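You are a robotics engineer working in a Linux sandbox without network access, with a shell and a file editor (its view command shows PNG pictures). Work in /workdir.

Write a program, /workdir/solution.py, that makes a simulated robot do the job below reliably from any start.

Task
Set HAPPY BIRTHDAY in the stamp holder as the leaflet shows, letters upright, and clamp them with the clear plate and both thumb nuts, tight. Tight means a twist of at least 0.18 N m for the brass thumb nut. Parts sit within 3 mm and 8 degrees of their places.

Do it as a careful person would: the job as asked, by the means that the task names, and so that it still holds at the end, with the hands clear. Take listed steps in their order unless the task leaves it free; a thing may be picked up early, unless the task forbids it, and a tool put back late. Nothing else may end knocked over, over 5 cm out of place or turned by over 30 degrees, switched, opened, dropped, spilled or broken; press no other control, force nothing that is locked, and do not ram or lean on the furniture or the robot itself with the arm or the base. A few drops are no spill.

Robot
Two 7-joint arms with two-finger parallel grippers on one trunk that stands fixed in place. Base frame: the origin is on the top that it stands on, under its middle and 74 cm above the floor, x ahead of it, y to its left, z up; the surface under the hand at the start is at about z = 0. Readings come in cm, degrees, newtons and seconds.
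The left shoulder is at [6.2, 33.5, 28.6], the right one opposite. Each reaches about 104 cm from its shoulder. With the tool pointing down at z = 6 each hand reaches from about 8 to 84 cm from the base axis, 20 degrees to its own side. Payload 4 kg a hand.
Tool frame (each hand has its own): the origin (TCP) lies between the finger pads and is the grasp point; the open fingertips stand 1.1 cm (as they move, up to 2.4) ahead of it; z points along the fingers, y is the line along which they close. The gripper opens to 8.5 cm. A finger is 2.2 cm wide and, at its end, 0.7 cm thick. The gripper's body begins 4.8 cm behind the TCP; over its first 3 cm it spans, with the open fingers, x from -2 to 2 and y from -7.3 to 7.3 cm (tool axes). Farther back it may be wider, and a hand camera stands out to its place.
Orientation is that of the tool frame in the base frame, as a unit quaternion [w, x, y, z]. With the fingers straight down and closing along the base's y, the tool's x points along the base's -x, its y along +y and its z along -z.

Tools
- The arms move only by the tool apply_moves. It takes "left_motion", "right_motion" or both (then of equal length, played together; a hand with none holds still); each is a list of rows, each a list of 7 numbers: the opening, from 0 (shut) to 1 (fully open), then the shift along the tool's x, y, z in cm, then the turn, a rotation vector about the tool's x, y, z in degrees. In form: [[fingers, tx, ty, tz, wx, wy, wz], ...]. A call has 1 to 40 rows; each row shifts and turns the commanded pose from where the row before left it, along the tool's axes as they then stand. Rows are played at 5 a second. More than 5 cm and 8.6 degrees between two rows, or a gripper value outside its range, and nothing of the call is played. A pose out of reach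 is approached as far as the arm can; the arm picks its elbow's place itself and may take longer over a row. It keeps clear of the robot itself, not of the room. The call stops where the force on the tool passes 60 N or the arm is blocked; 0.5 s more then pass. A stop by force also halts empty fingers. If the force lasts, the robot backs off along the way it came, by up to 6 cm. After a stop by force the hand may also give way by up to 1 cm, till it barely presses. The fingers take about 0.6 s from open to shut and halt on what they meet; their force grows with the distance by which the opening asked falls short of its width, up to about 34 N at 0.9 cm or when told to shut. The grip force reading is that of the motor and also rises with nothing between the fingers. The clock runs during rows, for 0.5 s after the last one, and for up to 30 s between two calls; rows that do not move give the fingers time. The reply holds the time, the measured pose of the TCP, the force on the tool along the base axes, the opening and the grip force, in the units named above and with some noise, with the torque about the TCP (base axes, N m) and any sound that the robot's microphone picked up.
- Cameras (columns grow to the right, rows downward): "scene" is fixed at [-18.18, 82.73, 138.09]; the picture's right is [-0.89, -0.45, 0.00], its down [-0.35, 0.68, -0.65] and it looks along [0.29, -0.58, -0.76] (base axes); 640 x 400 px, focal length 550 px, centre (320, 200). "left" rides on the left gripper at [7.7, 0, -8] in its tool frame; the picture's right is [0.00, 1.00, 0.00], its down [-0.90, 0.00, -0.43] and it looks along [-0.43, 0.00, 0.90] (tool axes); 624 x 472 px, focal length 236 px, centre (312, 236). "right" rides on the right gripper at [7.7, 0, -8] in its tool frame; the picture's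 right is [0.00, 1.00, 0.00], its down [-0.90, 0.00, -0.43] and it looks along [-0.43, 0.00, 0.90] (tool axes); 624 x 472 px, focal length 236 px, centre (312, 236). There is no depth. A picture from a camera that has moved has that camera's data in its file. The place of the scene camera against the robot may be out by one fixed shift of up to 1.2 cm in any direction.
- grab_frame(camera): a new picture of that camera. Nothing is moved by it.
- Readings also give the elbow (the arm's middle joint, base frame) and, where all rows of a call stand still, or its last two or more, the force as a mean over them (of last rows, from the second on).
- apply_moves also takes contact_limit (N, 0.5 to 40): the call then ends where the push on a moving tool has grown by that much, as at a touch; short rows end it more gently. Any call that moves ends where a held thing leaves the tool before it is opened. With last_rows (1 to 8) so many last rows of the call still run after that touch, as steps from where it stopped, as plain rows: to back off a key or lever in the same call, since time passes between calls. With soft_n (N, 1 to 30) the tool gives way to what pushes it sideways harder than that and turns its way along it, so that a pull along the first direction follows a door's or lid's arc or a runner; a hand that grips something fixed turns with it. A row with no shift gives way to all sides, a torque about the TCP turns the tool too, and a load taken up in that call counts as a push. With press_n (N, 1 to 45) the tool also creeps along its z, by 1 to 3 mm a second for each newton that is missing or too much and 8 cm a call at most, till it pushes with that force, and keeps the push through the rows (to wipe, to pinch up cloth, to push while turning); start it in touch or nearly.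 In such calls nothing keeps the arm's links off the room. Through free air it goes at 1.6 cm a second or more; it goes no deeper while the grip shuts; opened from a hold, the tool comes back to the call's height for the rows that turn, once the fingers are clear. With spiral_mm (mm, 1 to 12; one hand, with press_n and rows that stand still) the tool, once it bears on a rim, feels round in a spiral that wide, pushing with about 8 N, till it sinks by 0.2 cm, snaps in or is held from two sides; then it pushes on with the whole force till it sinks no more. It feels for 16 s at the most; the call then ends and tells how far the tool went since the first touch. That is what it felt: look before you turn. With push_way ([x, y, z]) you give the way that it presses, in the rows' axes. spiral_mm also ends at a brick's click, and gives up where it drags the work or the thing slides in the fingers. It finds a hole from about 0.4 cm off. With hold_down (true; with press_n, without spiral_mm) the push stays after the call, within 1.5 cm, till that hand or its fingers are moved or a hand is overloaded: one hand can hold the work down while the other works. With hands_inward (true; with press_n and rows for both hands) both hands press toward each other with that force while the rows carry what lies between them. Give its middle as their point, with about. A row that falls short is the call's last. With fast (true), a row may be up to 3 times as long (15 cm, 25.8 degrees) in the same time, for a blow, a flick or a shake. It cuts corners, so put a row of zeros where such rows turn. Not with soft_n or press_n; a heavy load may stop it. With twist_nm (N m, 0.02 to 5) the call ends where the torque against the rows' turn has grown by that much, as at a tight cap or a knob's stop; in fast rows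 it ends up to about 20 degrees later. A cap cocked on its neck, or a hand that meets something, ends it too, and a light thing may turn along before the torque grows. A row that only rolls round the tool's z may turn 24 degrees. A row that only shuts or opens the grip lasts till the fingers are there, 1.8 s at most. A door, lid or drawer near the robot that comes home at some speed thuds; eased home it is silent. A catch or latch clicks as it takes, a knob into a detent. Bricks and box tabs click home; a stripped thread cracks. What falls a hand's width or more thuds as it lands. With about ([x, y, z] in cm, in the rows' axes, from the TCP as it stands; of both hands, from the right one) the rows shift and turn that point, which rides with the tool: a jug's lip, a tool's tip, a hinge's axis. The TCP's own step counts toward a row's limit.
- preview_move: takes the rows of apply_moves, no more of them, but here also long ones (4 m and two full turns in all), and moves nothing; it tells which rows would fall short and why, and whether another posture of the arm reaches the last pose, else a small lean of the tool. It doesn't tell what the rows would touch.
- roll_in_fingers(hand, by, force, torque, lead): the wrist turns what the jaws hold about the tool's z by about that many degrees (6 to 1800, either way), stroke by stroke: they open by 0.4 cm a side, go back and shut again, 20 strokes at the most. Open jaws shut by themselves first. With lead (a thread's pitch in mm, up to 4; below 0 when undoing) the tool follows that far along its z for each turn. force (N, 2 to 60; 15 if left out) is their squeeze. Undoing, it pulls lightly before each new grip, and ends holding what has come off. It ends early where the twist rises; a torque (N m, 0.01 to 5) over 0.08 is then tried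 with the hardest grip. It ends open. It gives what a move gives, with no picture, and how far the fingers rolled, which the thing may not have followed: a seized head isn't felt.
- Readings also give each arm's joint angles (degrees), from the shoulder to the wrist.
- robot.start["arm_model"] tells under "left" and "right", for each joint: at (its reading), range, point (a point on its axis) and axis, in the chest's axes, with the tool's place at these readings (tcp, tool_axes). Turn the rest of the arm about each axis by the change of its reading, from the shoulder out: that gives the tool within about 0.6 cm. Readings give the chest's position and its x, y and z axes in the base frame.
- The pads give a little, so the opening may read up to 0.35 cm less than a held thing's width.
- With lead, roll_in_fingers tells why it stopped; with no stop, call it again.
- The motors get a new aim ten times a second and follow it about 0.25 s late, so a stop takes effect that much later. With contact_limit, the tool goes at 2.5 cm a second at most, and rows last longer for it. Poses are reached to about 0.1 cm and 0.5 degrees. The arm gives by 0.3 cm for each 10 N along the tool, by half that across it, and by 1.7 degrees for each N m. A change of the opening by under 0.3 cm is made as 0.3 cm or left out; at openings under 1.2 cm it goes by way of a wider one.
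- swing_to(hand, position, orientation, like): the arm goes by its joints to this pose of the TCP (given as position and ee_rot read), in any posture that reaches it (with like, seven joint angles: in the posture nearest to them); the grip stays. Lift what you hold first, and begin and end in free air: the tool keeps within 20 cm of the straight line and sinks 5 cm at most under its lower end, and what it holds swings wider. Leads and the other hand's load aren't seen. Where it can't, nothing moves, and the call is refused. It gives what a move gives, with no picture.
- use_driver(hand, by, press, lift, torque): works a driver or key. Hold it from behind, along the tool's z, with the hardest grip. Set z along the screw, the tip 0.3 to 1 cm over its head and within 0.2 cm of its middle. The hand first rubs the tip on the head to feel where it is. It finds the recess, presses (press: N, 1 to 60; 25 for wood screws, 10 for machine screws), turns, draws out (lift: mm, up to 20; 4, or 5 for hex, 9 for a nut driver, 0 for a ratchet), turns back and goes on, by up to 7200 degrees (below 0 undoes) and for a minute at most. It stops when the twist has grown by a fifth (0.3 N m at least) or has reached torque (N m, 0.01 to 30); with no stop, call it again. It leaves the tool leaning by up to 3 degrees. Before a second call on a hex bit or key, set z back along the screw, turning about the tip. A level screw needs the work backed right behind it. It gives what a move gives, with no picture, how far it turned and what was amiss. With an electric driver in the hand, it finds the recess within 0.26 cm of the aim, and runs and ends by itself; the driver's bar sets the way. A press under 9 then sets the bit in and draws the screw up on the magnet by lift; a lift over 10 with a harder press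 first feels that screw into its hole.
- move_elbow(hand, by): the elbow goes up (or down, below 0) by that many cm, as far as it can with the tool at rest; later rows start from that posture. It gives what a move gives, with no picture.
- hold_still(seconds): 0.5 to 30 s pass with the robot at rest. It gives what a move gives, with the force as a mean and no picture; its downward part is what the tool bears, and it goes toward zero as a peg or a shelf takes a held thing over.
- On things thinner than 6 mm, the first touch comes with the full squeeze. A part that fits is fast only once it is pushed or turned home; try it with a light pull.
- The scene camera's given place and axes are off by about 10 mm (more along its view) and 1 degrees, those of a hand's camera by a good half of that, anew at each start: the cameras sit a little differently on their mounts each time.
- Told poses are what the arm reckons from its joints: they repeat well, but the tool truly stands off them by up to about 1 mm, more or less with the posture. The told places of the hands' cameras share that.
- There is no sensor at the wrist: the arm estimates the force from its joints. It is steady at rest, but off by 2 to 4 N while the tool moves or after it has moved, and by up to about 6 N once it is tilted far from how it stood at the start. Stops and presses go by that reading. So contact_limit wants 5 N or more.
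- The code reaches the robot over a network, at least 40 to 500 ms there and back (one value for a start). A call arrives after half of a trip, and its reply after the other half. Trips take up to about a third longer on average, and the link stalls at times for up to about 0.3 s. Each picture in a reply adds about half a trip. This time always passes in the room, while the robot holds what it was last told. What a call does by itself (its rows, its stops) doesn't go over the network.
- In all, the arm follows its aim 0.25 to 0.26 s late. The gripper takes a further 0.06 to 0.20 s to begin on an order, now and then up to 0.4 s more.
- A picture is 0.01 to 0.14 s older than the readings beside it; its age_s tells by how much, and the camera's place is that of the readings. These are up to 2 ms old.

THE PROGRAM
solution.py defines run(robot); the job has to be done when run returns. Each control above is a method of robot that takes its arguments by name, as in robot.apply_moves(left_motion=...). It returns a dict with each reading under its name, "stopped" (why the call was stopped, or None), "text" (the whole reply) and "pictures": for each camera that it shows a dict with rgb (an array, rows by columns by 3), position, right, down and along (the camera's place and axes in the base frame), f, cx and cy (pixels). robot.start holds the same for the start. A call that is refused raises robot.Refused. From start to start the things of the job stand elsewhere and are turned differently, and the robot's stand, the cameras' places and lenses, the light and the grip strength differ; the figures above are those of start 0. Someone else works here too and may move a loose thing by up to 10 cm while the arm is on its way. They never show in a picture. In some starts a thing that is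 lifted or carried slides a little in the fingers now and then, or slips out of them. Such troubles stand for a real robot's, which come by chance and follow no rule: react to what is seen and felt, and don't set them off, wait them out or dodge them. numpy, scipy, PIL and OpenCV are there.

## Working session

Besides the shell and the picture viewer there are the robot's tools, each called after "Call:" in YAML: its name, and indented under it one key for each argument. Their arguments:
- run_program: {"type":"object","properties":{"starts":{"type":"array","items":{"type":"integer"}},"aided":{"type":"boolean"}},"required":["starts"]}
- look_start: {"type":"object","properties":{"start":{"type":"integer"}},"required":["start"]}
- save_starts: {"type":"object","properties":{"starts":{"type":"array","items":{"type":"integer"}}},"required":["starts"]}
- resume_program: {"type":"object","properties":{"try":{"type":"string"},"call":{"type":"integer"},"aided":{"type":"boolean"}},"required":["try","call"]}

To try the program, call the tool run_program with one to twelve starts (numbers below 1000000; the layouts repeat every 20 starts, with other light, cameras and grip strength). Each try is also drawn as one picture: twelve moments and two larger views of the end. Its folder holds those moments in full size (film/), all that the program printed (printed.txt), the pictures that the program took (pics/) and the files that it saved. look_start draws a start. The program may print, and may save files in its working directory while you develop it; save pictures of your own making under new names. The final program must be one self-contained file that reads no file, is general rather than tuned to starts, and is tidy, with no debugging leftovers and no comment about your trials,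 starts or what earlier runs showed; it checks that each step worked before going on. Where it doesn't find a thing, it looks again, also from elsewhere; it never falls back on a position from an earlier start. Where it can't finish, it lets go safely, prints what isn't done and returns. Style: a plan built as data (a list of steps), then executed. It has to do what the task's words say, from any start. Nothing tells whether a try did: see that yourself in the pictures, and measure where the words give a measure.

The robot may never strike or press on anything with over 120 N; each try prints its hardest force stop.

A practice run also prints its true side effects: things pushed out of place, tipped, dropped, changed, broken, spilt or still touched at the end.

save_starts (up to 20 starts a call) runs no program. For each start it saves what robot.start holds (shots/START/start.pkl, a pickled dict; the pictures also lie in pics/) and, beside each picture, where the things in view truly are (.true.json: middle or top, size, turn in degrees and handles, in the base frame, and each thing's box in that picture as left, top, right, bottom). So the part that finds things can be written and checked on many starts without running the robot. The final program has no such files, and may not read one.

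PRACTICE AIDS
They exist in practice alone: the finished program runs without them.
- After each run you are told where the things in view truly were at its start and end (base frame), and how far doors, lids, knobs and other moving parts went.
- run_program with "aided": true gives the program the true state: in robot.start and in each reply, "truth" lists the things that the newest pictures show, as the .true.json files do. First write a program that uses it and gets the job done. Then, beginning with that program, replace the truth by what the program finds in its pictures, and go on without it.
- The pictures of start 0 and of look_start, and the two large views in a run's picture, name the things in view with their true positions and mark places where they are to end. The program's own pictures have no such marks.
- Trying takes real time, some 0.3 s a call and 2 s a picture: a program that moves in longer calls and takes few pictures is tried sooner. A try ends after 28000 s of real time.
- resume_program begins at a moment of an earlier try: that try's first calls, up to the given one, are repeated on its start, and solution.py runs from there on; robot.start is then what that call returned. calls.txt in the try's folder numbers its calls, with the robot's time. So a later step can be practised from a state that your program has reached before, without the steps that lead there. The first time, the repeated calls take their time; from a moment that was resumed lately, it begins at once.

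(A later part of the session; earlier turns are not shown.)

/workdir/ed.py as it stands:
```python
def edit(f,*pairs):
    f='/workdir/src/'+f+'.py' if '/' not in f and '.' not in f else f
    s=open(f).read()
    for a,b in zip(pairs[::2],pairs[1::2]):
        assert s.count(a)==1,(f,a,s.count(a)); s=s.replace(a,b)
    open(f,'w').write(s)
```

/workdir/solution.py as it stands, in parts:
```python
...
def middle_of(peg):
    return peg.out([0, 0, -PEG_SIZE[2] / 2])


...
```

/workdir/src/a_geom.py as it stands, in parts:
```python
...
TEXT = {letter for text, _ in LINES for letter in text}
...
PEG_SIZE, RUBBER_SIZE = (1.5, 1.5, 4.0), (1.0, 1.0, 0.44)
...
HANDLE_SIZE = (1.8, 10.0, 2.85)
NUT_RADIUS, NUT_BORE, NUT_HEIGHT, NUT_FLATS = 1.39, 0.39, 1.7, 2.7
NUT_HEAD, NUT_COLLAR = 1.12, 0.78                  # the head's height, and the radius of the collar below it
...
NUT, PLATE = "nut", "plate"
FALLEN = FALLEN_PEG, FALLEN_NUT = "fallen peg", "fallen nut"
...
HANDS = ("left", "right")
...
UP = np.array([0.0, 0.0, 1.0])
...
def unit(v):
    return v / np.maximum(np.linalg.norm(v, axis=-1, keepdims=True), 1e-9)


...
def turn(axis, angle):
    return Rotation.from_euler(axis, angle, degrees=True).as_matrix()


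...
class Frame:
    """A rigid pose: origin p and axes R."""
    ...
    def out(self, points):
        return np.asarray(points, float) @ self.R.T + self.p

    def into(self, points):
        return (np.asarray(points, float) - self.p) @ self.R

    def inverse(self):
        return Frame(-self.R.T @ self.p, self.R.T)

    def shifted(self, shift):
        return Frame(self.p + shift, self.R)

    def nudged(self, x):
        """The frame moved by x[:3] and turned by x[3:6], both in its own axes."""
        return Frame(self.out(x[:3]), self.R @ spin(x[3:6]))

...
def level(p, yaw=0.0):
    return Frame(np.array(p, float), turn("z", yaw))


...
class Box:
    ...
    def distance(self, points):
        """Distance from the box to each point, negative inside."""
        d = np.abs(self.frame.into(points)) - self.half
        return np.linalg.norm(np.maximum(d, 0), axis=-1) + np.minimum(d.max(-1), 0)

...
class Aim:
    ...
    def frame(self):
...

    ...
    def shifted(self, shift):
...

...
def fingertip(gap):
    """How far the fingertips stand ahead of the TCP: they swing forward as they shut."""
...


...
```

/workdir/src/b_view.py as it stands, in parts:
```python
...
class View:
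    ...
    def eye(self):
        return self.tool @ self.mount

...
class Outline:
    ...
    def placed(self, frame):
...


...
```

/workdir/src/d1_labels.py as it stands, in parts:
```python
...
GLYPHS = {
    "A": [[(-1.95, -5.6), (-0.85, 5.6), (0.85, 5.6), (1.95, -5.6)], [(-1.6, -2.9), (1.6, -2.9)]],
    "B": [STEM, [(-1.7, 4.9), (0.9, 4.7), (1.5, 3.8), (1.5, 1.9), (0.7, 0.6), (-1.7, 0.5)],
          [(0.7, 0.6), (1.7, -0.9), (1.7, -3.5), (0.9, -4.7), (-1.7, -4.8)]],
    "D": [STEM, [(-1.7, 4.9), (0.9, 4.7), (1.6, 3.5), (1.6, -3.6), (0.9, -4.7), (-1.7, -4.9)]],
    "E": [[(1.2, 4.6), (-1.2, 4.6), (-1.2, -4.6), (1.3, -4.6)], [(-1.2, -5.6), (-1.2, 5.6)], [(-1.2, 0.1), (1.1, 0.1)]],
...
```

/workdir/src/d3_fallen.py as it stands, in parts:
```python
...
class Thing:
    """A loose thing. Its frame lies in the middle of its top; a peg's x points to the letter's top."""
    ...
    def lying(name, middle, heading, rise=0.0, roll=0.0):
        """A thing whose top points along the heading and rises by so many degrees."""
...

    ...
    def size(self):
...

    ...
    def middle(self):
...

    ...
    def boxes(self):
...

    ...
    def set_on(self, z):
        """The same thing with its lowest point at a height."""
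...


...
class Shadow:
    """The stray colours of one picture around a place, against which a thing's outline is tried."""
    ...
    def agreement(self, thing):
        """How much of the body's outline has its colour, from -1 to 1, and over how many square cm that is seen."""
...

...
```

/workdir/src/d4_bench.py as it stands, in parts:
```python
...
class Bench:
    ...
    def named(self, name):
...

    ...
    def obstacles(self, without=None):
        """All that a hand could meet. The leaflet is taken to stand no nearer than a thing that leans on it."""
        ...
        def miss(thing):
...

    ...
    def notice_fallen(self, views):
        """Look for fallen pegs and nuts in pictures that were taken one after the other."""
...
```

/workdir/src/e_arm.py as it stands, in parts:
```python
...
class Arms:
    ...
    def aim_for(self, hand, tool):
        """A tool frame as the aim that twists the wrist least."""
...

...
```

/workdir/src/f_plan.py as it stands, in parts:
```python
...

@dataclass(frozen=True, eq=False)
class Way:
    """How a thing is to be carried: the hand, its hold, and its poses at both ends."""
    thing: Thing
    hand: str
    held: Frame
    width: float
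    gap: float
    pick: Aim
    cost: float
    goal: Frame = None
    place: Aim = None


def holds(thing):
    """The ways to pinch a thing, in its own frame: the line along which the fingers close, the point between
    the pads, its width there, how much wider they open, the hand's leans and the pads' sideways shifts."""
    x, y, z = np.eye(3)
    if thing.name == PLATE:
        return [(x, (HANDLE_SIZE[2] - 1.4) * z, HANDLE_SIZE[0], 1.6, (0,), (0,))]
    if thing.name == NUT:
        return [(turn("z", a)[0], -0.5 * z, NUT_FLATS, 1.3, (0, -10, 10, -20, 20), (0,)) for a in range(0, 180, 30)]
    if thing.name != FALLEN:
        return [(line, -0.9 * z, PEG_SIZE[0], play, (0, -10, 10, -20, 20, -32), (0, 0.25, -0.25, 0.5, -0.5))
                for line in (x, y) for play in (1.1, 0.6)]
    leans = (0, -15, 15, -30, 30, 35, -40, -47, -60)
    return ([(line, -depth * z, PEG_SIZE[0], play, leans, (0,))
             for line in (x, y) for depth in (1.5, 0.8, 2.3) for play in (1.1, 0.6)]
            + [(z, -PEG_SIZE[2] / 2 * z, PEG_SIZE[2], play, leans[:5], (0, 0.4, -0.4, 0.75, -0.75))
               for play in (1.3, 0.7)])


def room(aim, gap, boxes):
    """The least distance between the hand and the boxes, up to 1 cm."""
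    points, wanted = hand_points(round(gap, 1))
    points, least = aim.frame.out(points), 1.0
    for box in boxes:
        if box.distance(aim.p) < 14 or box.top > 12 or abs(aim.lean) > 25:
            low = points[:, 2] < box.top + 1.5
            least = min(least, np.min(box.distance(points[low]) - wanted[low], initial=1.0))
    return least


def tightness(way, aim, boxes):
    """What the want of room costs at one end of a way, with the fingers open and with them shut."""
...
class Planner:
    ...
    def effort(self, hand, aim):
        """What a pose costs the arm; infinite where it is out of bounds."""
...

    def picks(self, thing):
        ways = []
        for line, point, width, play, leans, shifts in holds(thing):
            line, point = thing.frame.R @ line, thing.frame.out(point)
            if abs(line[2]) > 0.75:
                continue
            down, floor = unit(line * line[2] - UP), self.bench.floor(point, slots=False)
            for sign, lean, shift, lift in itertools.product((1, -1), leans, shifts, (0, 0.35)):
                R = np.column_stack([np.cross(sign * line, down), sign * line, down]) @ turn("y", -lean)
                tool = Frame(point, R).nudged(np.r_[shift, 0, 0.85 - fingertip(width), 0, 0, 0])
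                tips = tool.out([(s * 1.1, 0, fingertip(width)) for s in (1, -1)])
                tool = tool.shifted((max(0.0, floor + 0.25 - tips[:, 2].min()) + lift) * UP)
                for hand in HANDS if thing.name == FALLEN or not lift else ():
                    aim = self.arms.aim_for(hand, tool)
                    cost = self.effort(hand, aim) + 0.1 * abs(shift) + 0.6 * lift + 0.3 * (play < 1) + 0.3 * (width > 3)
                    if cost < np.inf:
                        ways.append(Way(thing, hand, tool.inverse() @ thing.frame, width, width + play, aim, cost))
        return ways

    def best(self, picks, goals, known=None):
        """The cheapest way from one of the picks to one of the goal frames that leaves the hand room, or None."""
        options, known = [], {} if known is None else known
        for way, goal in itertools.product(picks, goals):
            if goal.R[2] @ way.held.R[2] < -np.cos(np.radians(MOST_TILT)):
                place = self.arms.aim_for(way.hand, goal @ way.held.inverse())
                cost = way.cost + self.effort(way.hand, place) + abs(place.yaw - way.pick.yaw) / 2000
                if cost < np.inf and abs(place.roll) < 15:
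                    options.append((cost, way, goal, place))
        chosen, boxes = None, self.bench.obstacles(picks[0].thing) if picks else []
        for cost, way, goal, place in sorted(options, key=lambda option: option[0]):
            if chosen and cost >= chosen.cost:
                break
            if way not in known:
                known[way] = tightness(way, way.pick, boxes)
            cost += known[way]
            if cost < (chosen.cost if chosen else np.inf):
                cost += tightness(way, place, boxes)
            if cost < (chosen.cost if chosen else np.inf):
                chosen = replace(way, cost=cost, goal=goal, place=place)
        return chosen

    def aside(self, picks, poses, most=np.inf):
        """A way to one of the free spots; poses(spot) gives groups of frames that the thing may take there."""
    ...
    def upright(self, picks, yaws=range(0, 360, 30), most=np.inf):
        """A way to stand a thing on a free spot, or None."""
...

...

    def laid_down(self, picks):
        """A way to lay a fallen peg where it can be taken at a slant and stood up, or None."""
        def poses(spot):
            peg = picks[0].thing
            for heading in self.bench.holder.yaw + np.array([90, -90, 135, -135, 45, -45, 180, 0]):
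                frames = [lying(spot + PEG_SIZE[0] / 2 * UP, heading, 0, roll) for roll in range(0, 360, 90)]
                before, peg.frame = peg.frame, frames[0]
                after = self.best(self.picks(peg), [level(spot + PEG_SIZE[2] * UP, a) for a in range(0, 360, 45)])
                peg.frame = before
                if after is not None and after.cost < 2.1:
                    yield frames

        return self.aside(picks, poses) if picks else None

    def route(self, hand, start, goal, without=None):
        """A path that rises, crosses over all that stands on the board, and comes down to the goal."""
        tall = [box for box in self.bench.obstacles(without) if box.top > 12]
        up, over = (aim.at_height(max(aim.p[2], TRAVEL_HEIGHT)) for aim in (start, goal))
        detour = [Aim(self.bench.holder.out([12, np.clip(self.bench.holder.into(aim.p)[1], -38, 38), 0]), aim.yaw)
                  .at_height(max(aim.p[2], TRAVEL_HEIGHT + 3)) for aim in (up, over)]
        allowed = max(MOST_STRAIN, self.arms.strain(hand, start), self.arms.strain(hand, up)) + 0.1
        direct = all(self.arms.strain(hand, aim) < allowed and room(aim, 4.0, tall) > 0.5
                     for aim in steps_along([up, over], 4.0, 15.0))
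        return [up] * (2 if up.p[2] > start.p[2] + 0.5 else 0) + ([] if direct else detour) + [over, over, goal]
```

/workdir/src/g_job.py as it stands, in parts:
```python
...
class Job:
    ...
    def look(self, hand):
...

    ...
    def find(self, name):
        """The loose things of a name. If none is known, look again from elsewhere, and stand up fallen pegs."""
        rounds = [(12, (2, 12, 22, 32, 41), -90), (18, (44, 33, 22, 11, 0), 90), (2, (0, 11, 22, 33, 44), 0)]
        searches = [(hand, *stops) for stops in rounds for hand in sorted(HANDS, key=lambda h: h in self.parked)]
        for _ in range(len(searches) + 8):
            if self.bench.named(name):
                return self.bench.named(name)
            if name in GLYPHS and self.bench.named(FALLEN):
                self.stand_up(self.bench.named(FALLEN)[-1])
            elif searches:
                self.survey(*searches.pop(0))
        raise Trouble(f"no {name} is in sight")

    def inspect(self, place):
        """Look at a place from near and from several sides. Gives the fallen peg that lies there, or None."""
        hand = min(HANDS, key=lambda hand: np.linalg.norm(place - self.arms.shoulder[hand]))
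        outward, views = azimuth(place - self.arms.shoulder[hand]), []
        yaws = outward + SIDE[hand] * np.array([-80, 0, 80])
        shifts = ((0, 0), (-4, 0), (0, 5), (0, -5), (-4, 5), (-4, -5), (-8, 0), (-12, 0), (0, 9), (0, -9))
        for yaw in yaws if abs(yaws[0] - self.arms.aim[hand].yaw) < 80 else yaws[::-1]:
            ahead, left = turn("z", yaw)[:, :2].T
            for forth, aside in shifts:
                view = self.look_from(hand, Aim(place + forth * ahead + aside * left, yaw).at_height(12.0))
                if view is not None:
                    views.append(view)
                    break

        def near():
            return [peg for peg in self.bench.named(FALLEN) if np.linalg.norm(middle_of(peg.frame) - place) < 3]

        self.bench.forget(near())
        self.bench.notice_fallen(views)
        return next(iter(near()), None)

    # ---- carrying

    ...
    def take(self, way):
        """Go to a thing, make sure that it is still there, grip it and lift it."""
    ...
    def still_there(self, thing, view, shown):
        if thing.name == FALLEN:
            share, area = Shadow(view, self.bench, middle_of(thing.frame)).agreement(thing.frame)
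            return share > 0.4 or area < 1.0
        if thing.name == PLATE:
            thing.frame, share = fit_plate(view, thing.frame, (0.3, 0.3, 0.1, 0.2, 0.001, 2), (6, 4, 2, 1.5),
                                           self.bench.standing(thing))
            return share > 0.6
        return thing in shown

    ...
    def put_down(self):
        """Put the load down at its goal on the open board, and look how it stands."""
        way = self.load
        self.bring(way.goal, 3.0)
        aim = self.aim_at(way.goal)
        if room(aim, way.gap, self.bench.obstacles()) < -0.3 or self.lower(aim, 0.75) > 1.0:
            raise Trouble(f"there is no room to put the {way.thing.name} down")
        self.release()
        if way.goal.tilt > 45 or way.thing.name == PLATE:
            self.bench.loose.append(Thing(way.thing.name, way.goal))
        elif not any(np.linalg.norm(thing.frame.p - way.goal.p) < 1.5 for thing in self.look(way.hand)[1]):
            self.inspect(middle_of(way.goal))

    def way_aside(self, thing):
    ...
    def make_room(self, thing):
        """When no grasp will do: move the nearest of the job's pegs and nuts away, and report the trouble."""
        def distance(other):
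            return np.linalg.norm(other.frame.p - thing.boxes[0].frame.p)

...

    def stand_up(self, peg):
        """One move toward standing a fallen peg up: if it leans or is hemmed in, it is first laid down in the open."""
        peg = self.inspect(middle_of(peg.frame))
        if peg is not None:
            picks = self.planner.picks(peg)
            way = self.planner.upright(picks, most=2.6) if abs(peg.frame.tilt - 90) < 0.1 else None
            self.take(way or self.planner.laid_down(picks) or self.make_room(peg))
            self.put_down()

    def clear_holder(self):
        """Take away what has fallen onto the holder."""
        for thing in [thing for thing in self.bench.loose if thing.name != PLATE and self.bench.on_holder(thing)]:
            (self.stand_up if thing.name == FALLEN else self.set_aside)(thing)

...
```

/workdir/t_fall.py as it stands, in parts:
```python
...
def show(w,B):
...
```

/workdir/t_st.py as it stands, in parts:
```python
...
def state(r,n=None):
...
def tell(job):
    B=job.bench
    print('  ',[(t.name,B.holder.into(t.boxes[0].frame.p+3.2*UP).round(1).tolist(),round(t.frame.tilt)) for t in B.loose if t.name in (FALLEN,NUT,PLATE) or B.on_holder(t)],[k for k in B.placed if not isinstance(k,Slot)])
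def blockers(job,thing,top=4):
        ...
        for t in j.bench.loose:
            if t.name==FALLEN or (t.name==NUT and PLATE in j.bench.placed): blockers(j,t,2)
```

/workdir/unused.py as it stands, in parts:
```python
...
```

```bash
cd /workdir && python3 - <<'EOF'
from ed import edit
edit('d3_fallen',
'def stray_colours(view, bench):','def stray_colours(view, bench, without=None):',
'known = bench.coloured(view.eye.p)','known = bench.coloured(view.eye.p, without)',
'''    brass = np.clip((yellow - 0.5) / 0.15, -1, 1) * free * (view.rgb[..., :2].min(2) < 245)
''','''    brass = np.clip((yellow - 0.5) / 0.15, -1.0 * free, 1) * (view.rgb[..., :2].min(2) < 245)
''',
'(wood, 2 * red * free)','(wood, (2.5 * red - 0.5) * free)',
'''    """For pegs and for nuts, two images of what no known thing accounts for: where the body's colour shows,
    from -1 to 1, and where the mark does, which is a peg's red rubber or a nut's dark bore."""''',
'''    """Two images each for pegs and for nuts: where the body's colour shows, from -1 to 1, and where the mark does,
    which is a peg's red rubber or a nut's dark bore. Wood that a known thing accounts for is left at 0."""''',
'def __init__(self, view, bench, name, place):','def __init__(self, view, bench, name, place, without=None):',
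'for image in stray_colours(view, bench)[name])','for image in stray_colours(view, bench, without)[name])')
edit('d4_bench',
'def coloured(self, eye):','def coloured(self, eye, without=None):',
'[thing.boxes[-1] for thing in self.things]','[thing.boxes[-1] for thing in self.things if thing is not without]',
'''        if any(miss(thing) < 1.0 or (name == thing.name == NUT and miss(thing) < 6) for thing in self.placed.values()):
            return None
''','''        if any(miss(thing) < 1.0 or (name == thing.name == NUT and miss(thing) < 6) for thing in self.placed.values()):
            return None
        if name == NUT and self.near(seen.middle, 1.5, FALLEN_NUT):
            return None
        self.forget(self.near(seen.middle, 1.0, FALLEN_PEG))
''',
'''    def forget(self, things):''','''    def near(self, place, distance, *names):
        return [thing for thing in self.loose if thing.name in names and np.linalg.norm(thing.middle - place) < distance]

    def forget(self, things):''',
'''                places = [(other, p) for other, p in places if thing.boxes[0].distance(p) > 0.8]
                self.loose.append(thing)
''','''                places = [(other, p) for other, p in places if thing.boxes[0].distance(p) > 0.8]
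                self.add_fallen(thing)

    def add_fallen(self, thing):
        """Take in a fitted outline. One of a nut may show that it lies flat after all, or that it only seemed to."""
        if thing.name == FALLEN_NUT:
            if thing.frame.tilt < 25 and self.near(thing.middle, 1.0, NUT):
                return
            self.forget(self.near(thing.middle, 1.8, NUT, FALLEN_NUT))
            thing.name = NUT if thing.frame.tilt < 0.1 else FALLEN_NUT
        self.loose.append(thing)
''',
'self.holder.into(thing.boxes[0].frame.p)[:2]','self.holder.into(thing.middle)[:2]')
edit('f_plan',
'''    if thing.name != FALLEN:
        return''','''    if thing.name not in FALLEN:
        return''',
'''    leans = (0, -15, 15, -30, 30, 35, -40, -47, -60)
''','''    leans = (0, -15, 15, -30, 30, 35, -40, -47, -60)
    if thing.name == FALLEN_NUT:
        return [(turn("z", a)[0], -NUT_HEAD / 2 * z, NUT_FLATS, play, leans, (0,))
                for a in range(0, 180, 30) for play in (1.3, 0.7)]
''',
'thing.name == FALLEN or not lift','thing.name in FALLEN or not lift',
'''        """A way to lay a fallen peg where it can be taken at a slant and stood up, or None."""
        def poses(spot):
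            peg = picks[0].thing
            for heading in self.bench.holder.yaw + np.array([90, -90, 135, -135, 45, -45, 180, 0]):
                frames = [lying(spot + PEG_SIZE[0] / 2 * UP, heading, 0, roll) for roll in range(0, 360, 90)]
                before, peg.frame = peg.frame, frames[0]
                after = self.best(self.picks(peg), [level(spot + PEG_SIZE[2] * UP, a) for a in range(0, 360, 45)])
                peg.frame = before
''','''        """A way to lay a fallen thing where it can be taken at a slant and stood up, or None."""
        def poses(spot):
            thing = picks[0].thing
            for heading in self.bench.holder.yaw + np.array([90, -90, 135, -135, 45, -45, 180, 0]):
                frames = [Thing.lying(thing.name, spot, heading, 0, roll).set_on(spot[2]).frame
                          for roll in range(0, 360, 90 if thing.name == FALLEN_PEG else 30)]
                before, thing.frame = thing.frame, frames[0]
                after = self.best(self.picks(thing), [level(spot + thing.size[2] * UP, a) for a in range(0, 360, 45)])
                thing.frame = before
''')
EOF
sed -i 's/t.name in (FALLEN,NUT,PLATE)/t.name in (*FALLEN,NUT,PLATE)/; s/t.name==FALLEN or/t.name in FALLEN or/' t_st.py
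cat > t_dbg.py <<'EOF'
from t_st import *
from t_fall import show
for r in ('023_start6007','023_start6016','023_start6010'):
    j=state(r); B=j.bench; P=j.planner; P.shunned=[]; print(r); tell(j)
    for t in B.named(FALLEN_PEG):
        picks=P.picks(t); boxes=B.obstacles(t)
        ok=[w for w in picks if tightness(w,w.pick,boxes)<np.inf]
        print(len(picks),len(ok),t.frame.R.round(2).tolist())
        for w in ok[:40:3]: print('    ',w.hand,'y%d l%d r%d w%.1f g%.1f c%.2f'%(w.pick.yaw,w.pick.lean,w.pick.roll,w.width,w.gap,w.cost),w.held.R[2].round(2),w.held.R[1].round(2))
        print(show(P.upright(picks),B)); print(show(P.laid_down(picks),B))
        blockers(j,t,3)
EOF
python3 t_dbg.py
```

```text
023_start6007
   [('nut', [19.9, 2.6, 2.4], 0), ('nut', [17.7, -9.9, 2.3], 0), ('plate', [11.5, 0.0, 2.5], 0), ('fallen peg', [20.3, 30.5, 2.3], 90), ('fallen peg', [4.4, -4.2, 3.4], 36)] []
312 186 [[0.0, -0.64, 0.77], [0.0, 0.77, 0.64], [-1.0, -0.0, 0.0]]
     left y-140 l14 r0 w1.5 g2.6 c0.71 [0.97 0.   0.26] [0. 1. 0.]
     left y-140 l30 r0 w1.5 g2.6 c0.47 [ 0.87 -0.    0.5 ] [0. 1. 0.]
     left y39 l0 r0 w1.5 g2.6 c0.22 [ 1. -0. -0.] [-0. -1. -0.]
     left y39 l-14 r0 w1.5 g2.6 c0.90 [0.97 0.   0.26] [-0. -1. -0.]
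     left y39 l29 r0 w1.5 g2.6 c0.12 [ 0.87 -0.   -0.5 ] [-0. -1. -0.]
     left y-140 l14 r0 w1.5 g2.1 c1.20 [0.97 0.   0.26] [0. 1. 0.]
     left y-140 l35 r0 w1.5 g2.1 c0.76 [ 0.82 -0.    0.57] [0. 1. 0.]
     left y39 l0 r0 w1.5 g2.1 c0.70 [ 1. -0. -0.] [-0. -1. -0.]
     left y39 l15 r0 w1.5 g2.1 c0.36 [ 0.97  0.   -0.26] [-0. -1. -0.]
     left y39 l29 r0 w1.5 g2.1 c0.63 [ 0.87 -0.   -0.5 ] [-0. -1. -0.]
     left y-140 l30 r0 w1.5 g2.6 c0.21 [ 0.87 -0.    0.5 ] [0. 1. 0.]
     left y-140 l35 r0 w1.5 g2.6 c0.63 [ 0.82 -0.    0.57] [0. 1. 0.]
     left y39 l-14 r0 w1.5 g2.6 c0.71 [0.97 0.   0.26] [-0. -1. -0.]
     left y39 l15 r0 w1.5 g2.6 c0.27 [ 0.97  0.   -0.26] [-0. -1. -0.]
l c1.31 w1.5 pick [43.9 29.7  4.8] y40 l30 r0 place [41.  31.5  5.5] y90 l-60 wrist [56. 40. 32.] [41.  5. 21.]
l c0.45 w1.5 pick [43.6 29.5  4.7] y40 l15 r0 place [41.  29.6  4.7] y90 l15 wrist [50. 35. 35.] [41. 38. 35.]
    room 0.81 left y129 l0 r0 w4.0 g5.3 c1.05 by [ 6.   0.  -2.4] [32.  80.   1.5]
    room 0.81 left y129 l0 r0 w4.0 g5.3 c1.08 by [ 6.   0.  -2.4] [32.  80.   1.5]
    room 0.81 left y129 l0 r0 w4.0 g5.3 c1.10 by [ 6.   0.  -2.4] [32.  80.   1.5]
    picks 312
228 26 [[-0.81, -0.02, -0.59], [0.01, -1.0, 0.01], [-0.59, 0.0, 0.81]]
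     left y-1 l0 r0 w1.5 g2.6 c0.25 [ 0.59  0.   -0.81] [-0.  1.  0.]
     right y-1 l14 r0 w1.5 g2.6 c0.27 [ 0.78  0.   -0.63] [-0.  1.  0.]
     left y-1 l35 r0 w1.5 g2.6 c0.39 [ 0.95  0.   -0.33] [-0.  1.  0.]
     left y-181 l-40 r0 w1.5 g2.6 c0.77 [ 0.97  0.   -0.24] [ 0. -1. -0.]
     right y178 l-47 r0 w1.5 g2.6 c1.09 [ 0.99 -0.   -0.12] [ 0. -1. -0.]
     left y-1 l14 r0 w1.5 g2.1 c0.61 [ 0.78  0.   -0.63] [-0.  1.  0.]
     right y-1 l29 r0 w1.5 g2.1 c0.63 [ 0.91 -0.   -0.41] [-0.  1.  0.]
     left y-181 l0 r0 w1.5 g2.1 c1.35 [ 0.59  0.   -0.81] [ 0. -1. -0.]
     left y-181 l-47 r0 w1.5 g2.1 c1.14 [ 0.99 -0.   -0.12] [ 0. -1. -0.]
l c1.49 w1.5 pick [26.2 -6.2  5.8] y-1 l-0 r-0 place [41.  -4.9  5.6] y90 l36 wrist [26. -6. 37.] [41. 13. 31.]
None
    room 0.22 left y-1 l14 r0 w1.5 g2.6 c0.31 by [ 1.9 -2.   0.5] [1.5 1.5 4. ]
    room 0.22 right y-1 l14 r0 w1.5 g2.6 c0.27 by [ 1.9 -2.   0.5] [1.5 1.5 4. ]
    room 0.21 left y-1 l14 r0 w1.5 g2.1 c0.61 by [ 1.9 -2.   0.5] [1.5 1.5 4. ]
    picks 228
023_start6016
   [('nut', [17.3, 16.2, 2.3], 0), ('plate', [11.5, -0.0, 2.5], 0), ('nut', [17.1, -17.1, 2.3], 0), ('fallen peg', [-4.5, -8.0, 3.4], 138)] []
606 36 [[0.74, 0.08, -0.66], [0.07, -1.0, -0.04], [-0.66, -0.01, -0.75]]
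     left y4 l0 r0 w1.5 g2.6 c0.08 [ 0.66 -0.    0.75] [-0.  1.  0.]
     right y4 l0 r0 w1.5 g2.6 c0.51 [ 0.66 -0.    0.75] [-0.  1.  0.]
     left y4 l-14 r0 w1.5 g2.6 c0.90 [ 0.84 -0.    0.55] [-0.  1.  0.]
     right y4 l15 r0 w1.5 g2.6 c0.06 [0.45 0.   0.89] [-0.  1.  0.]
     left y-175 l0 r0 w1.5 g2.6 c0.73 [ 0.66 -0.    0.75] [ 0. -1. -0.]
     right y184 l14 r0 w1.5 g2.6 c0.76 [ 0.84 -0.    0.55] [ 0. -1. -0.]
     left y4 l0 r0 w1.5 g2.1 c0.38 [ 0.66 -0.    0.75] [-0.  1.  0.]
     right y4 l0 r0 w1.5 g2.1 c0.81 [ 0.66 -0.    0.75] [-0.  1.  0.]
     left y4 l-14 r0 w1.5 g2.1 c1.20 [ 0.84 -0.    0.55] [-0.  1.  0.]
     right y4 l15 r0 w1.5 g2.1 c0.36 [0.45 0.   0.89] [-0.  1.  0.]
     left y-175 l0 r0 w1.5 g2.1 c1.03 [ 0.66 -0.    0.75] [ 0. -1. -0.]
     right y184 l14 r0 w1.5 g2.1 c1.06 [ 0.84 -0.    0.55] [ 0. -1. -0.]
None
None
    room 0.43 left y4 l0 r0 w1.5 g2.1 c0.59 by [ 0.   0.  -0.8] [ 7.2 22.4  1.7]
    room 0.43 right y4 l0 r0 w1.5 g2.1 c0.81 by [ 0.   0.  -0.8] [ 7.2 22.4  1.7]
    room 0.43 left y-175 l0 r0 w1.5 g2.1 c1.25 by [ 0.   0.  -0.8] [ 7.2 22.4  1.7]
    picks 606
023_start6010
   [('nut', [19.7, -3.6, 2.4], 0), ('nut', [18.6, 2.6, 2.4], 0), ('plate', [11.6, 0.0, 2.5], 0), ('fallen peg', [4.2, 18.2, 2.3], 90)] []
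240 0 [[-0.0, -0.93, -0.36], [0.0, -0.36, 0.93], [-1.0, 0.0, 0.0]]
None
None
    room 0.05 left y21 l29 r0 w4.0 g5.3 c0.67 by [ 7.5 23.9 -0.9] [ 3.  17.   1.6]
    room -0.0 left y21 l29 r0 w4.0 g4.7 c0.97 by [ 7.5 23.9 -0.9] [ 3.  17.   1.6]
    room -0.07 left y111 l-40 r0 w1.5 g2.1 c1.42 by [ 0.5 23.9 -0.9] [ 3.  17.   1.6]
    picks 240
```

```bash
cd /workdir && python3 - <<'EOF'
from ed import edit
s=open('src/f_plan.py').read()
a=s.index('def holds(thing):'); b=s.index('def room(')
open('src/f_plan.py','w').write(s[:a]+'''@dataclass(frozen=True, eq=False)
class Hold:
    """A way to pinch a thing, in the thing's own frame."""
    line: np.ndarray               # along which the fingers close
    depth: float                   # of the point between the pads, below the thing's top
    width: float
    plays: tuple                   # how much wider the fingers may open
    leans: tuple = (0,)
    shifts: tuple = (0,)           # of the pads, sideways
    cost: float = 0.0


def holds(thing):
    x, y, z = np.eye(3)
    flats, slants = [turn("z", a)[0] for a in range(0, 180, 30)], (0, -15, 15, -30, 30, 35, -40, -47, -60)
    if thing.name == PLATE:
        return [Hold(x, 1.4 - HANDLE_SIZE[2], HANDLE_SIZE[0], (1.6,))]
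    if thing.name == NUT:
        return [Hold(line, 0.5, NUT_FLATS, (1.3, 0.7), (0, -10, 10, -20, 20)) for line in flats]
    if thing.name == FALLEN_NUT:
        return [*(Hold(line, NUT_HEAD / 2, NUT_FLATS, (1.3, 0.7), slants) for line in flats),
                Hold(z, NUT_HEIGHT / 2, NUT_HEIGHT, (1.1, 0.6), slants[:3], cost=0.5)]
    if thing.name == FALLEN_PEG:
        length, shifts = PEG_SIZE[2], (0, 0.4, -0.4, 0.75, -0.75)
        return [*(Hold(line, depth, PEG_SIZE[0], (1.1, 0.6), slants) for line in (x, y) for depth in (1.5, 0.8, 2.3)),
                Hold(z, length / 2, length, (1.3, 0.7), slants[:5], shifts, 0.3),
                *(Hold(turn("x", askew) @ z, length / 2, length + 0.1, (1.2,), slants[:3], shifts, 0.8)
                  for askew in (17, -17, 34, -34))]
    return [Hold(line, 0.9, PEG_SIZE[0], (1.1, 0.6), (0, -10, 10, -20, 20, -32), (0, 0.25, -0.25, 0.5, -0.5))
            for line in (x, y)]


'''+s[b:])
s=open('src/f_plan.py').read()
a=s.index('    def picks(self, thing):'); b=s.index('    def best(')
open('src/f_plan.py','w').write(s[:a]+'''    def picks(self, thing):
        """All the ways in which a hand can reach to pinch a thing, whatever stands around it."""
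        ways, lifts = [], (0, 0.35) if thing.name in FALLEN else (0,)
        for hold in holds(thing):
            line, point, tip = thing.frame.R @ hold.line, thing.frame.out(-hold.depth * UP), fingertip(hold.width)
            if abs(line[2]) > 0.75:
                continue
            down, floor = unit(line * line[2] - UP), self.bench.floor(point, slots=False)
            for sign, lean, shift, lift in itertools.product((1, -1), hold.leans, hold.shifts, lifts):
                R = np.column_stack([np.cross(sign * line, down), sign * line, down]) @ turn("y", -lean)
                tool = Frame(point, R).nudged(np.r_[shift, 0, 0.85 - tip, 0, 0, 0])
                lowest = tool.out([(s * 1.1, 0, tip) for s in (1, -1)])[:, 2].min()
                tool = tool.shifted((max(0.0, floor + 0.25 - lowest) + lift) * UP)
                for hand in HANDS:
                    aim, held = self.arms.aim_for(hand, tool), tool.inverse() @ thing.frame
                    cost = self.effort(hand, aim) + hold.cost + 0.1 * abs(shift) + 0.6 * lift
                    ways += [Way(thing, hand, held, hold.width, hold.width + play, aim, cost + 0.3 * (play < 1))
                             for play in hold.plays if cost < np.inf]
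        return ways

'''+s[b:])
edit('f_plan','''                if after is not None and after.cost < 2.1:
                    yield frames

        return self.aside(picks, poses) if picks else None
''','''                if after is not None and after.cost < 2.1:
                    yield frames
                    yield [frame.shifted(0.7 * UP) for frame in frames]

        return self.aside(picks, poses) if picks else None

    def moved_clear(self, picks):
        """A way to take a fallen thing to a free spot just as it lies, or None."""
        def poses(spot):
            thing = picks[0].thing
            yield [Thing(thing.name, level(spot, yaw) @ thing.frame.shifted(-thing.middle)).set_on(spot[2]).frame
                   for yaw in range(0, 360, 45)]

        return self.aside(picks, poses) if picks else None
''')
edit('g_job',
'''        """The loose things of a name. If none is known, look again from elsewhere, and stand up fallen pegs."""
''','''        """The loose things of a name. If none is known, look again from elsewhere, and stand up what has fallen."""
        kind = FALLEN_PEG if name in TEXT else FALLEN_NUT if name == NUT else None
''',
'''            if name in GLYPHS and self.bench.named(FALLEN):
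                self.stand_up(self.bench.named(FALLEN)[-1])
''','''            if self.bench.named(kind):
                self.stand_up(self.bench.named(kind)[-1])
''',
'''        """Look at a place from near and from several sides. Gives the fallen peg that lies there, or None."""''',
'''        """Look at a place from near and from several sides, for what has fallen over there."""''',
'''
        def near():
            return [peg for peg in self.bench.named(FALLEN) if np.linalg.norm(middle_of(peg.frame) - place) < 3]

        self.bench.forget(near())
        self.bench.notice_fallen(views)
        return next(iter(near()), None)
''','''        self.bench.forget(self.bench.near(place, 4.0, *FALLEN))
        self.bench.notice_fallen(views)
''',
'''        if thing.name == FALLEN:
            share, area = Shadow(view, self.bench, middle_of(thing.frame)).agreement(thing.frame)
''','''        if thing.name in FALLEN:
            share, area = Shadow(view, self.bench, thing.name, thing.middle, thing).agreement(thing)
''',
'''        if way.goal.tilt > 45 or way.thing.name == PLATE:
            self.bench.loose.append(Thing(way.thing.name, way.goal))
        elif not any(np.linalg.norm(thing.frame.p - way.goal.p) < 1.5 for thing in self.look(way.hand)[1]):
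            self.inspect(middle_of(way.goal))
''','''        thing = Thing(way.thing.name, way.goal)
        if way.goal.tilt > 45 or thing.name == PLATE:
            self.bench.loose.append(thing)
        elif thing.size != PEG_SIZE or not self.bench.near(thing.middle, 1.5, *(t.name for t in self.look(way.hand)[1])):
            self.inspect(thing.middle)
''',
'other.frame.p - thing.boxes[0].frame.p)','other.frame.p - thing.middle)',
'''    def stand_up(self, peg):
        """One move toward standing a fallen peg up: if it leans or is hemmed in, it is first laid down in the open."""
        peg = self.inspect(middle_of(peg.frame))
        if peg is not None:
            picks = self.planner.picks(peg)
            way = self.planner.upright(picks, most=2.6) if abs(peg.frame.tilt - 90) < 0.1 else None
            self.take(way or self.planner.laid_down(picks) or self.make_room(peg))
            self.put_down()
''','''    def stand_up(self, thing):
        """One move toward standing a fallen thing up. If that is too far to turn it, or if it is hemmed in,
        it is first laid down in the open. Of two that touch, the one that is easier to get at goes first."""
        self.inspect(thing.middle)
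        planner, things = self.planner, self.bench.near(thing.middle, 4.0, thing.name)
        picks = [planner.picks(other) for other in sorted(things, key=lambda other: -other.middle[2])]
        plans = (functools.partial(planner.upright, most=2.6), planner.laid_down, planner.moved_clear)
        if things:
            ways = (plan(choice) for plan in plans for choice in picks)
            self.take(next(filter(None, ways), None) or self.make_room(things[0]))
            self.put_down()
''',
'(self.stand_up if thing.name == FALLEN else','(self.stand_up if thing.name in FALLEN else')
EOF
grep -n "middle_of\|lying(" src/*.py; python3 unused.py; python3 t_dbg.py 2>&1 | grep -v "^     \(left\|right\)"
```

```text
src/d3_fallen.py:14:    def lying(name, middle, heading, rise=0.0, roll=0.0):
src/d3_fallen.py:138:        return Thing.lying(name, x[:3], *(20 * x[3:]))
src/d3_fallen.py:156:        rest = Thing.lying(name, x[:3], heading, rise).set_on(bench.floor(x[:3], slots=False))
src/f_plan.py:159:                frames = [Thing.lying(thing.name, spot, heading, 0, roll).set_on(spot[2]).frame
def __matmul__
def __add__
120 2009
[] 8
023_start6007
   [('nut', [19.9, 2.6, 2.4], 0), ('nut', [17.7, -9.9, 2.3], 0), ('plate', [11.5, 0.0, 2.5], 0), ('fallen peg', [20.3, 30.5, 2.3], 90), ('fallen peg', [4.4, -4.2, 3.4], 36)] []
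472 300 [[0.0, -0.64, 0.77], [0.0, 0.77, 0.64], [-1.0, -0.0, 0.0]]
l c1.31 w1.5 pick [43.9 29.7  4.8] y40 l30 r0 place [41.  31.5  5.5] y90 l-60 wrist [56. 40. 32.] [41.  5. 21.]
l c0.45 w1.5 pick [43.6 29.5  4.7] y40 l15 r0 place [41.  29.6  4.7] y90 l15 wrist [50. 35. 35.] [41. 38. 35.]
    room 0.81 left y129 l0 r0 w4.0 g5.3 c1.05 by [ 6.   0.  -2.4] [32.  80.   1.5]
    room 0.81 left y129 l0 r0 w4.0 g5.3 c1.08 by [ 6.   0.  -2.4] [32.  80.   1.5]
    room 0.81 left y129 l0 r0 w4.0 g5.3 c1.10 by [ 6.   0.  -2.4] [32.  80.   1.5]
    picks 472
468 26 [[-0.81, -0.02, -0.59], [0.01, -1.0, 0.01], [-0.59, 0.0, 0.81]]
l c1.49 w1.5 pick [26.2 -6.2  5.8] y-1 l-0 r-0 place [41.  -4.9  5.6] y90 l36 wrist [26. -6. 37.] [41. 13. 31.]
l c1.96 w1.5 pick [27.1 -6.2  5.5] y-1 l35 r-0 place [41.  -4.7  4.7] y-90 l-19 wrist [45. -6. 31.] [41.  5. 34.]
    room 0.22 left y-1 l14 r0 w1.5 g2.6 c0.31 by [ 1.9 -2.   0.5] [1.5 1.5 4. ]
    room 0.22 right y-1 l14 r0 w1.5 g2.6 c0.27 by [ 1.9 -2.   0.5] [1.5 1.5 4. ]
    room 0.21 left y-1 l14 r0 w1.5 g2.1 c0.61 by [ 1.9 -2.   0.5] [1.5 1.5 4. ]
    picks 468
023_start6016
   [('nut', [17.3, 16.2, 2.3], 0), ('plate', [11.5, -0.0, 2.5], 0), ('nut', [17.1, -17.1, 2.3], 0), ('fallen peg', [-4.5, -8.0, 3.4], 138)] []
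624 36 [[0.74, 0.08, -0.66], [0.07, -1.0, -0.04], [-0.66, -0.01, -0.75]]
None
r c1.86 w1.5 pick [26.4 -5.1  4.8] y4 l-15 r1 place [ 47.2 -29.2   4.8] y-90 l33 wrist [18. -6. 35.] [ 47. -46.  31.]
    room 0.43 left y4 l0 r0 w1.5 g2.1 c0.59 by [ 0.   0.  -0.8] [ 7.2 22.4  1.7]
    room 0.43 right y4 l0 r0 w1.5 g2.1 c0.81 by [ 0.   0.  -0.8] [ 7.2 22.4  1.7]
    room 0.43 left y-175 l0 r0 w1.5 g2.1 c1.25 by [ 0.   0.  -0.8] [ 7.2 22.4  1.7]
    picks 624
023_start6010
   [('nut', [19.7, -3.6, 2.4], 0), ('nut', [18.6, 2.6, 2.4], 0), ('plate', [11.6, 0.0, 2.5], 0), ('fallen peg', [4.2, 18.2, 2.3], 90)] []
404 12 [[-0.0, -0.93, -0.36], [0.0, -0.36, 0.93], [-1.0, 0.0, 0.0]]
None
l c1.64 w4.1 pick [31.2 21.2  4.6] y4 l15 r0 place [42.9 33.   4.6] y-17 l15 wrist [39. 22. 35.] [51. 31. 35.]
    room 0.51 left y4 l0 r0 w4.1 g5.3 c1.75 by [ 0.5 23.9 -0.9] [ 3.  17.   1.6]
    room 0.47 left y4 l0 r0 w4.1 g5.3 c1.69 by [ 7.5 23.9 -0.9] [ 3.  17.   1.6]
    room 0.45 left y4 l0 r0 w4.1 g5.3 c1.52 by [ 6.   0.  -2.4] [32.  80.   1.5]
    picks 404
```

```bash
cd /workdir && ls && wc -l src/*.py && md5sum solution.py solution_v1.txt && cat build.sh dev.sh
```

```text
build.sh
cal004.npy
cal1.py
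data
dev.sh
dev_collect.py
dev_drop.py
dev_proxy.py
dev_twist.py
dl.py
ed.py
explore_base.py
glyphs.pkl
lg.sh
lib0.py
meas.py
mkdata.py
mont.py
pics
rl.py
runs
shots
solution.py
solution_v1.txt
src
src_bak_0600
start0
t_bench.py
t_cal.py
t_cal2.py
t_cal3.py
t_cal4.py
t_cf.py
t_col.py
t_col2.py
t_dbg.py
t_dist.py
t_fall.py
t_fall2.py
t_fitglyph.py
t_fn.py
t_fn2.py
t_glyph.py
t_hi.py
t_hn.py
t_hold.py
t_hv.py
t_ik.py
t_ik2.py
t_lab.py
t_leaf.py
t_lost.py
t_ly.py
t_map.py
t_mask.py
t_nut.py
t_nut2.py
t_parts.py
t_pf.py
t_pl.py
t_plan.py
t_side.py
t_slip.py
t_sp.py
t_st.py
t_tr.py
t_tw.py
unused.py
vt.py
wall.py
   261 src/a_geom.py
   190 src/b_view.py
    96 src/c_holder.py
   113 src/d1_labels.py
    97 src/d2_parts.py
   161 src/d3_fallen.py
   224 src/d4_bench.py
   231 src/e_arm.py
   188 src/f_plan.py
   548 src/g_job.py
  2109 total
6222781e980789aa8cc3064373af7840  solution.py
6222781e980789aa8cc3064373af7840  solution_v1.txt
#!/bin/bash
cd /workdir; cat src/*.py $@ > solution.py; python3 -c "import solution"
#!/bin/bash
# ./dev.sh [stop title prefix] [run dir] [call]   build with the logging wrapper
cd /workdir; cat src/*.py dev_proxy.py > solution.py
[ -n "$1" ] && echo "STOP_AT = '$1'" >> solution.py
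[ -n "$2" ] && python3 - >> solution.py <<PY
import pickle,base64
print("STATE = %r" % base64.b64encode(pickle.load(open("runs/$2/meta.pkl","rb"))["states"][$3]).decode())
PY
python3 -c "import solution"
```

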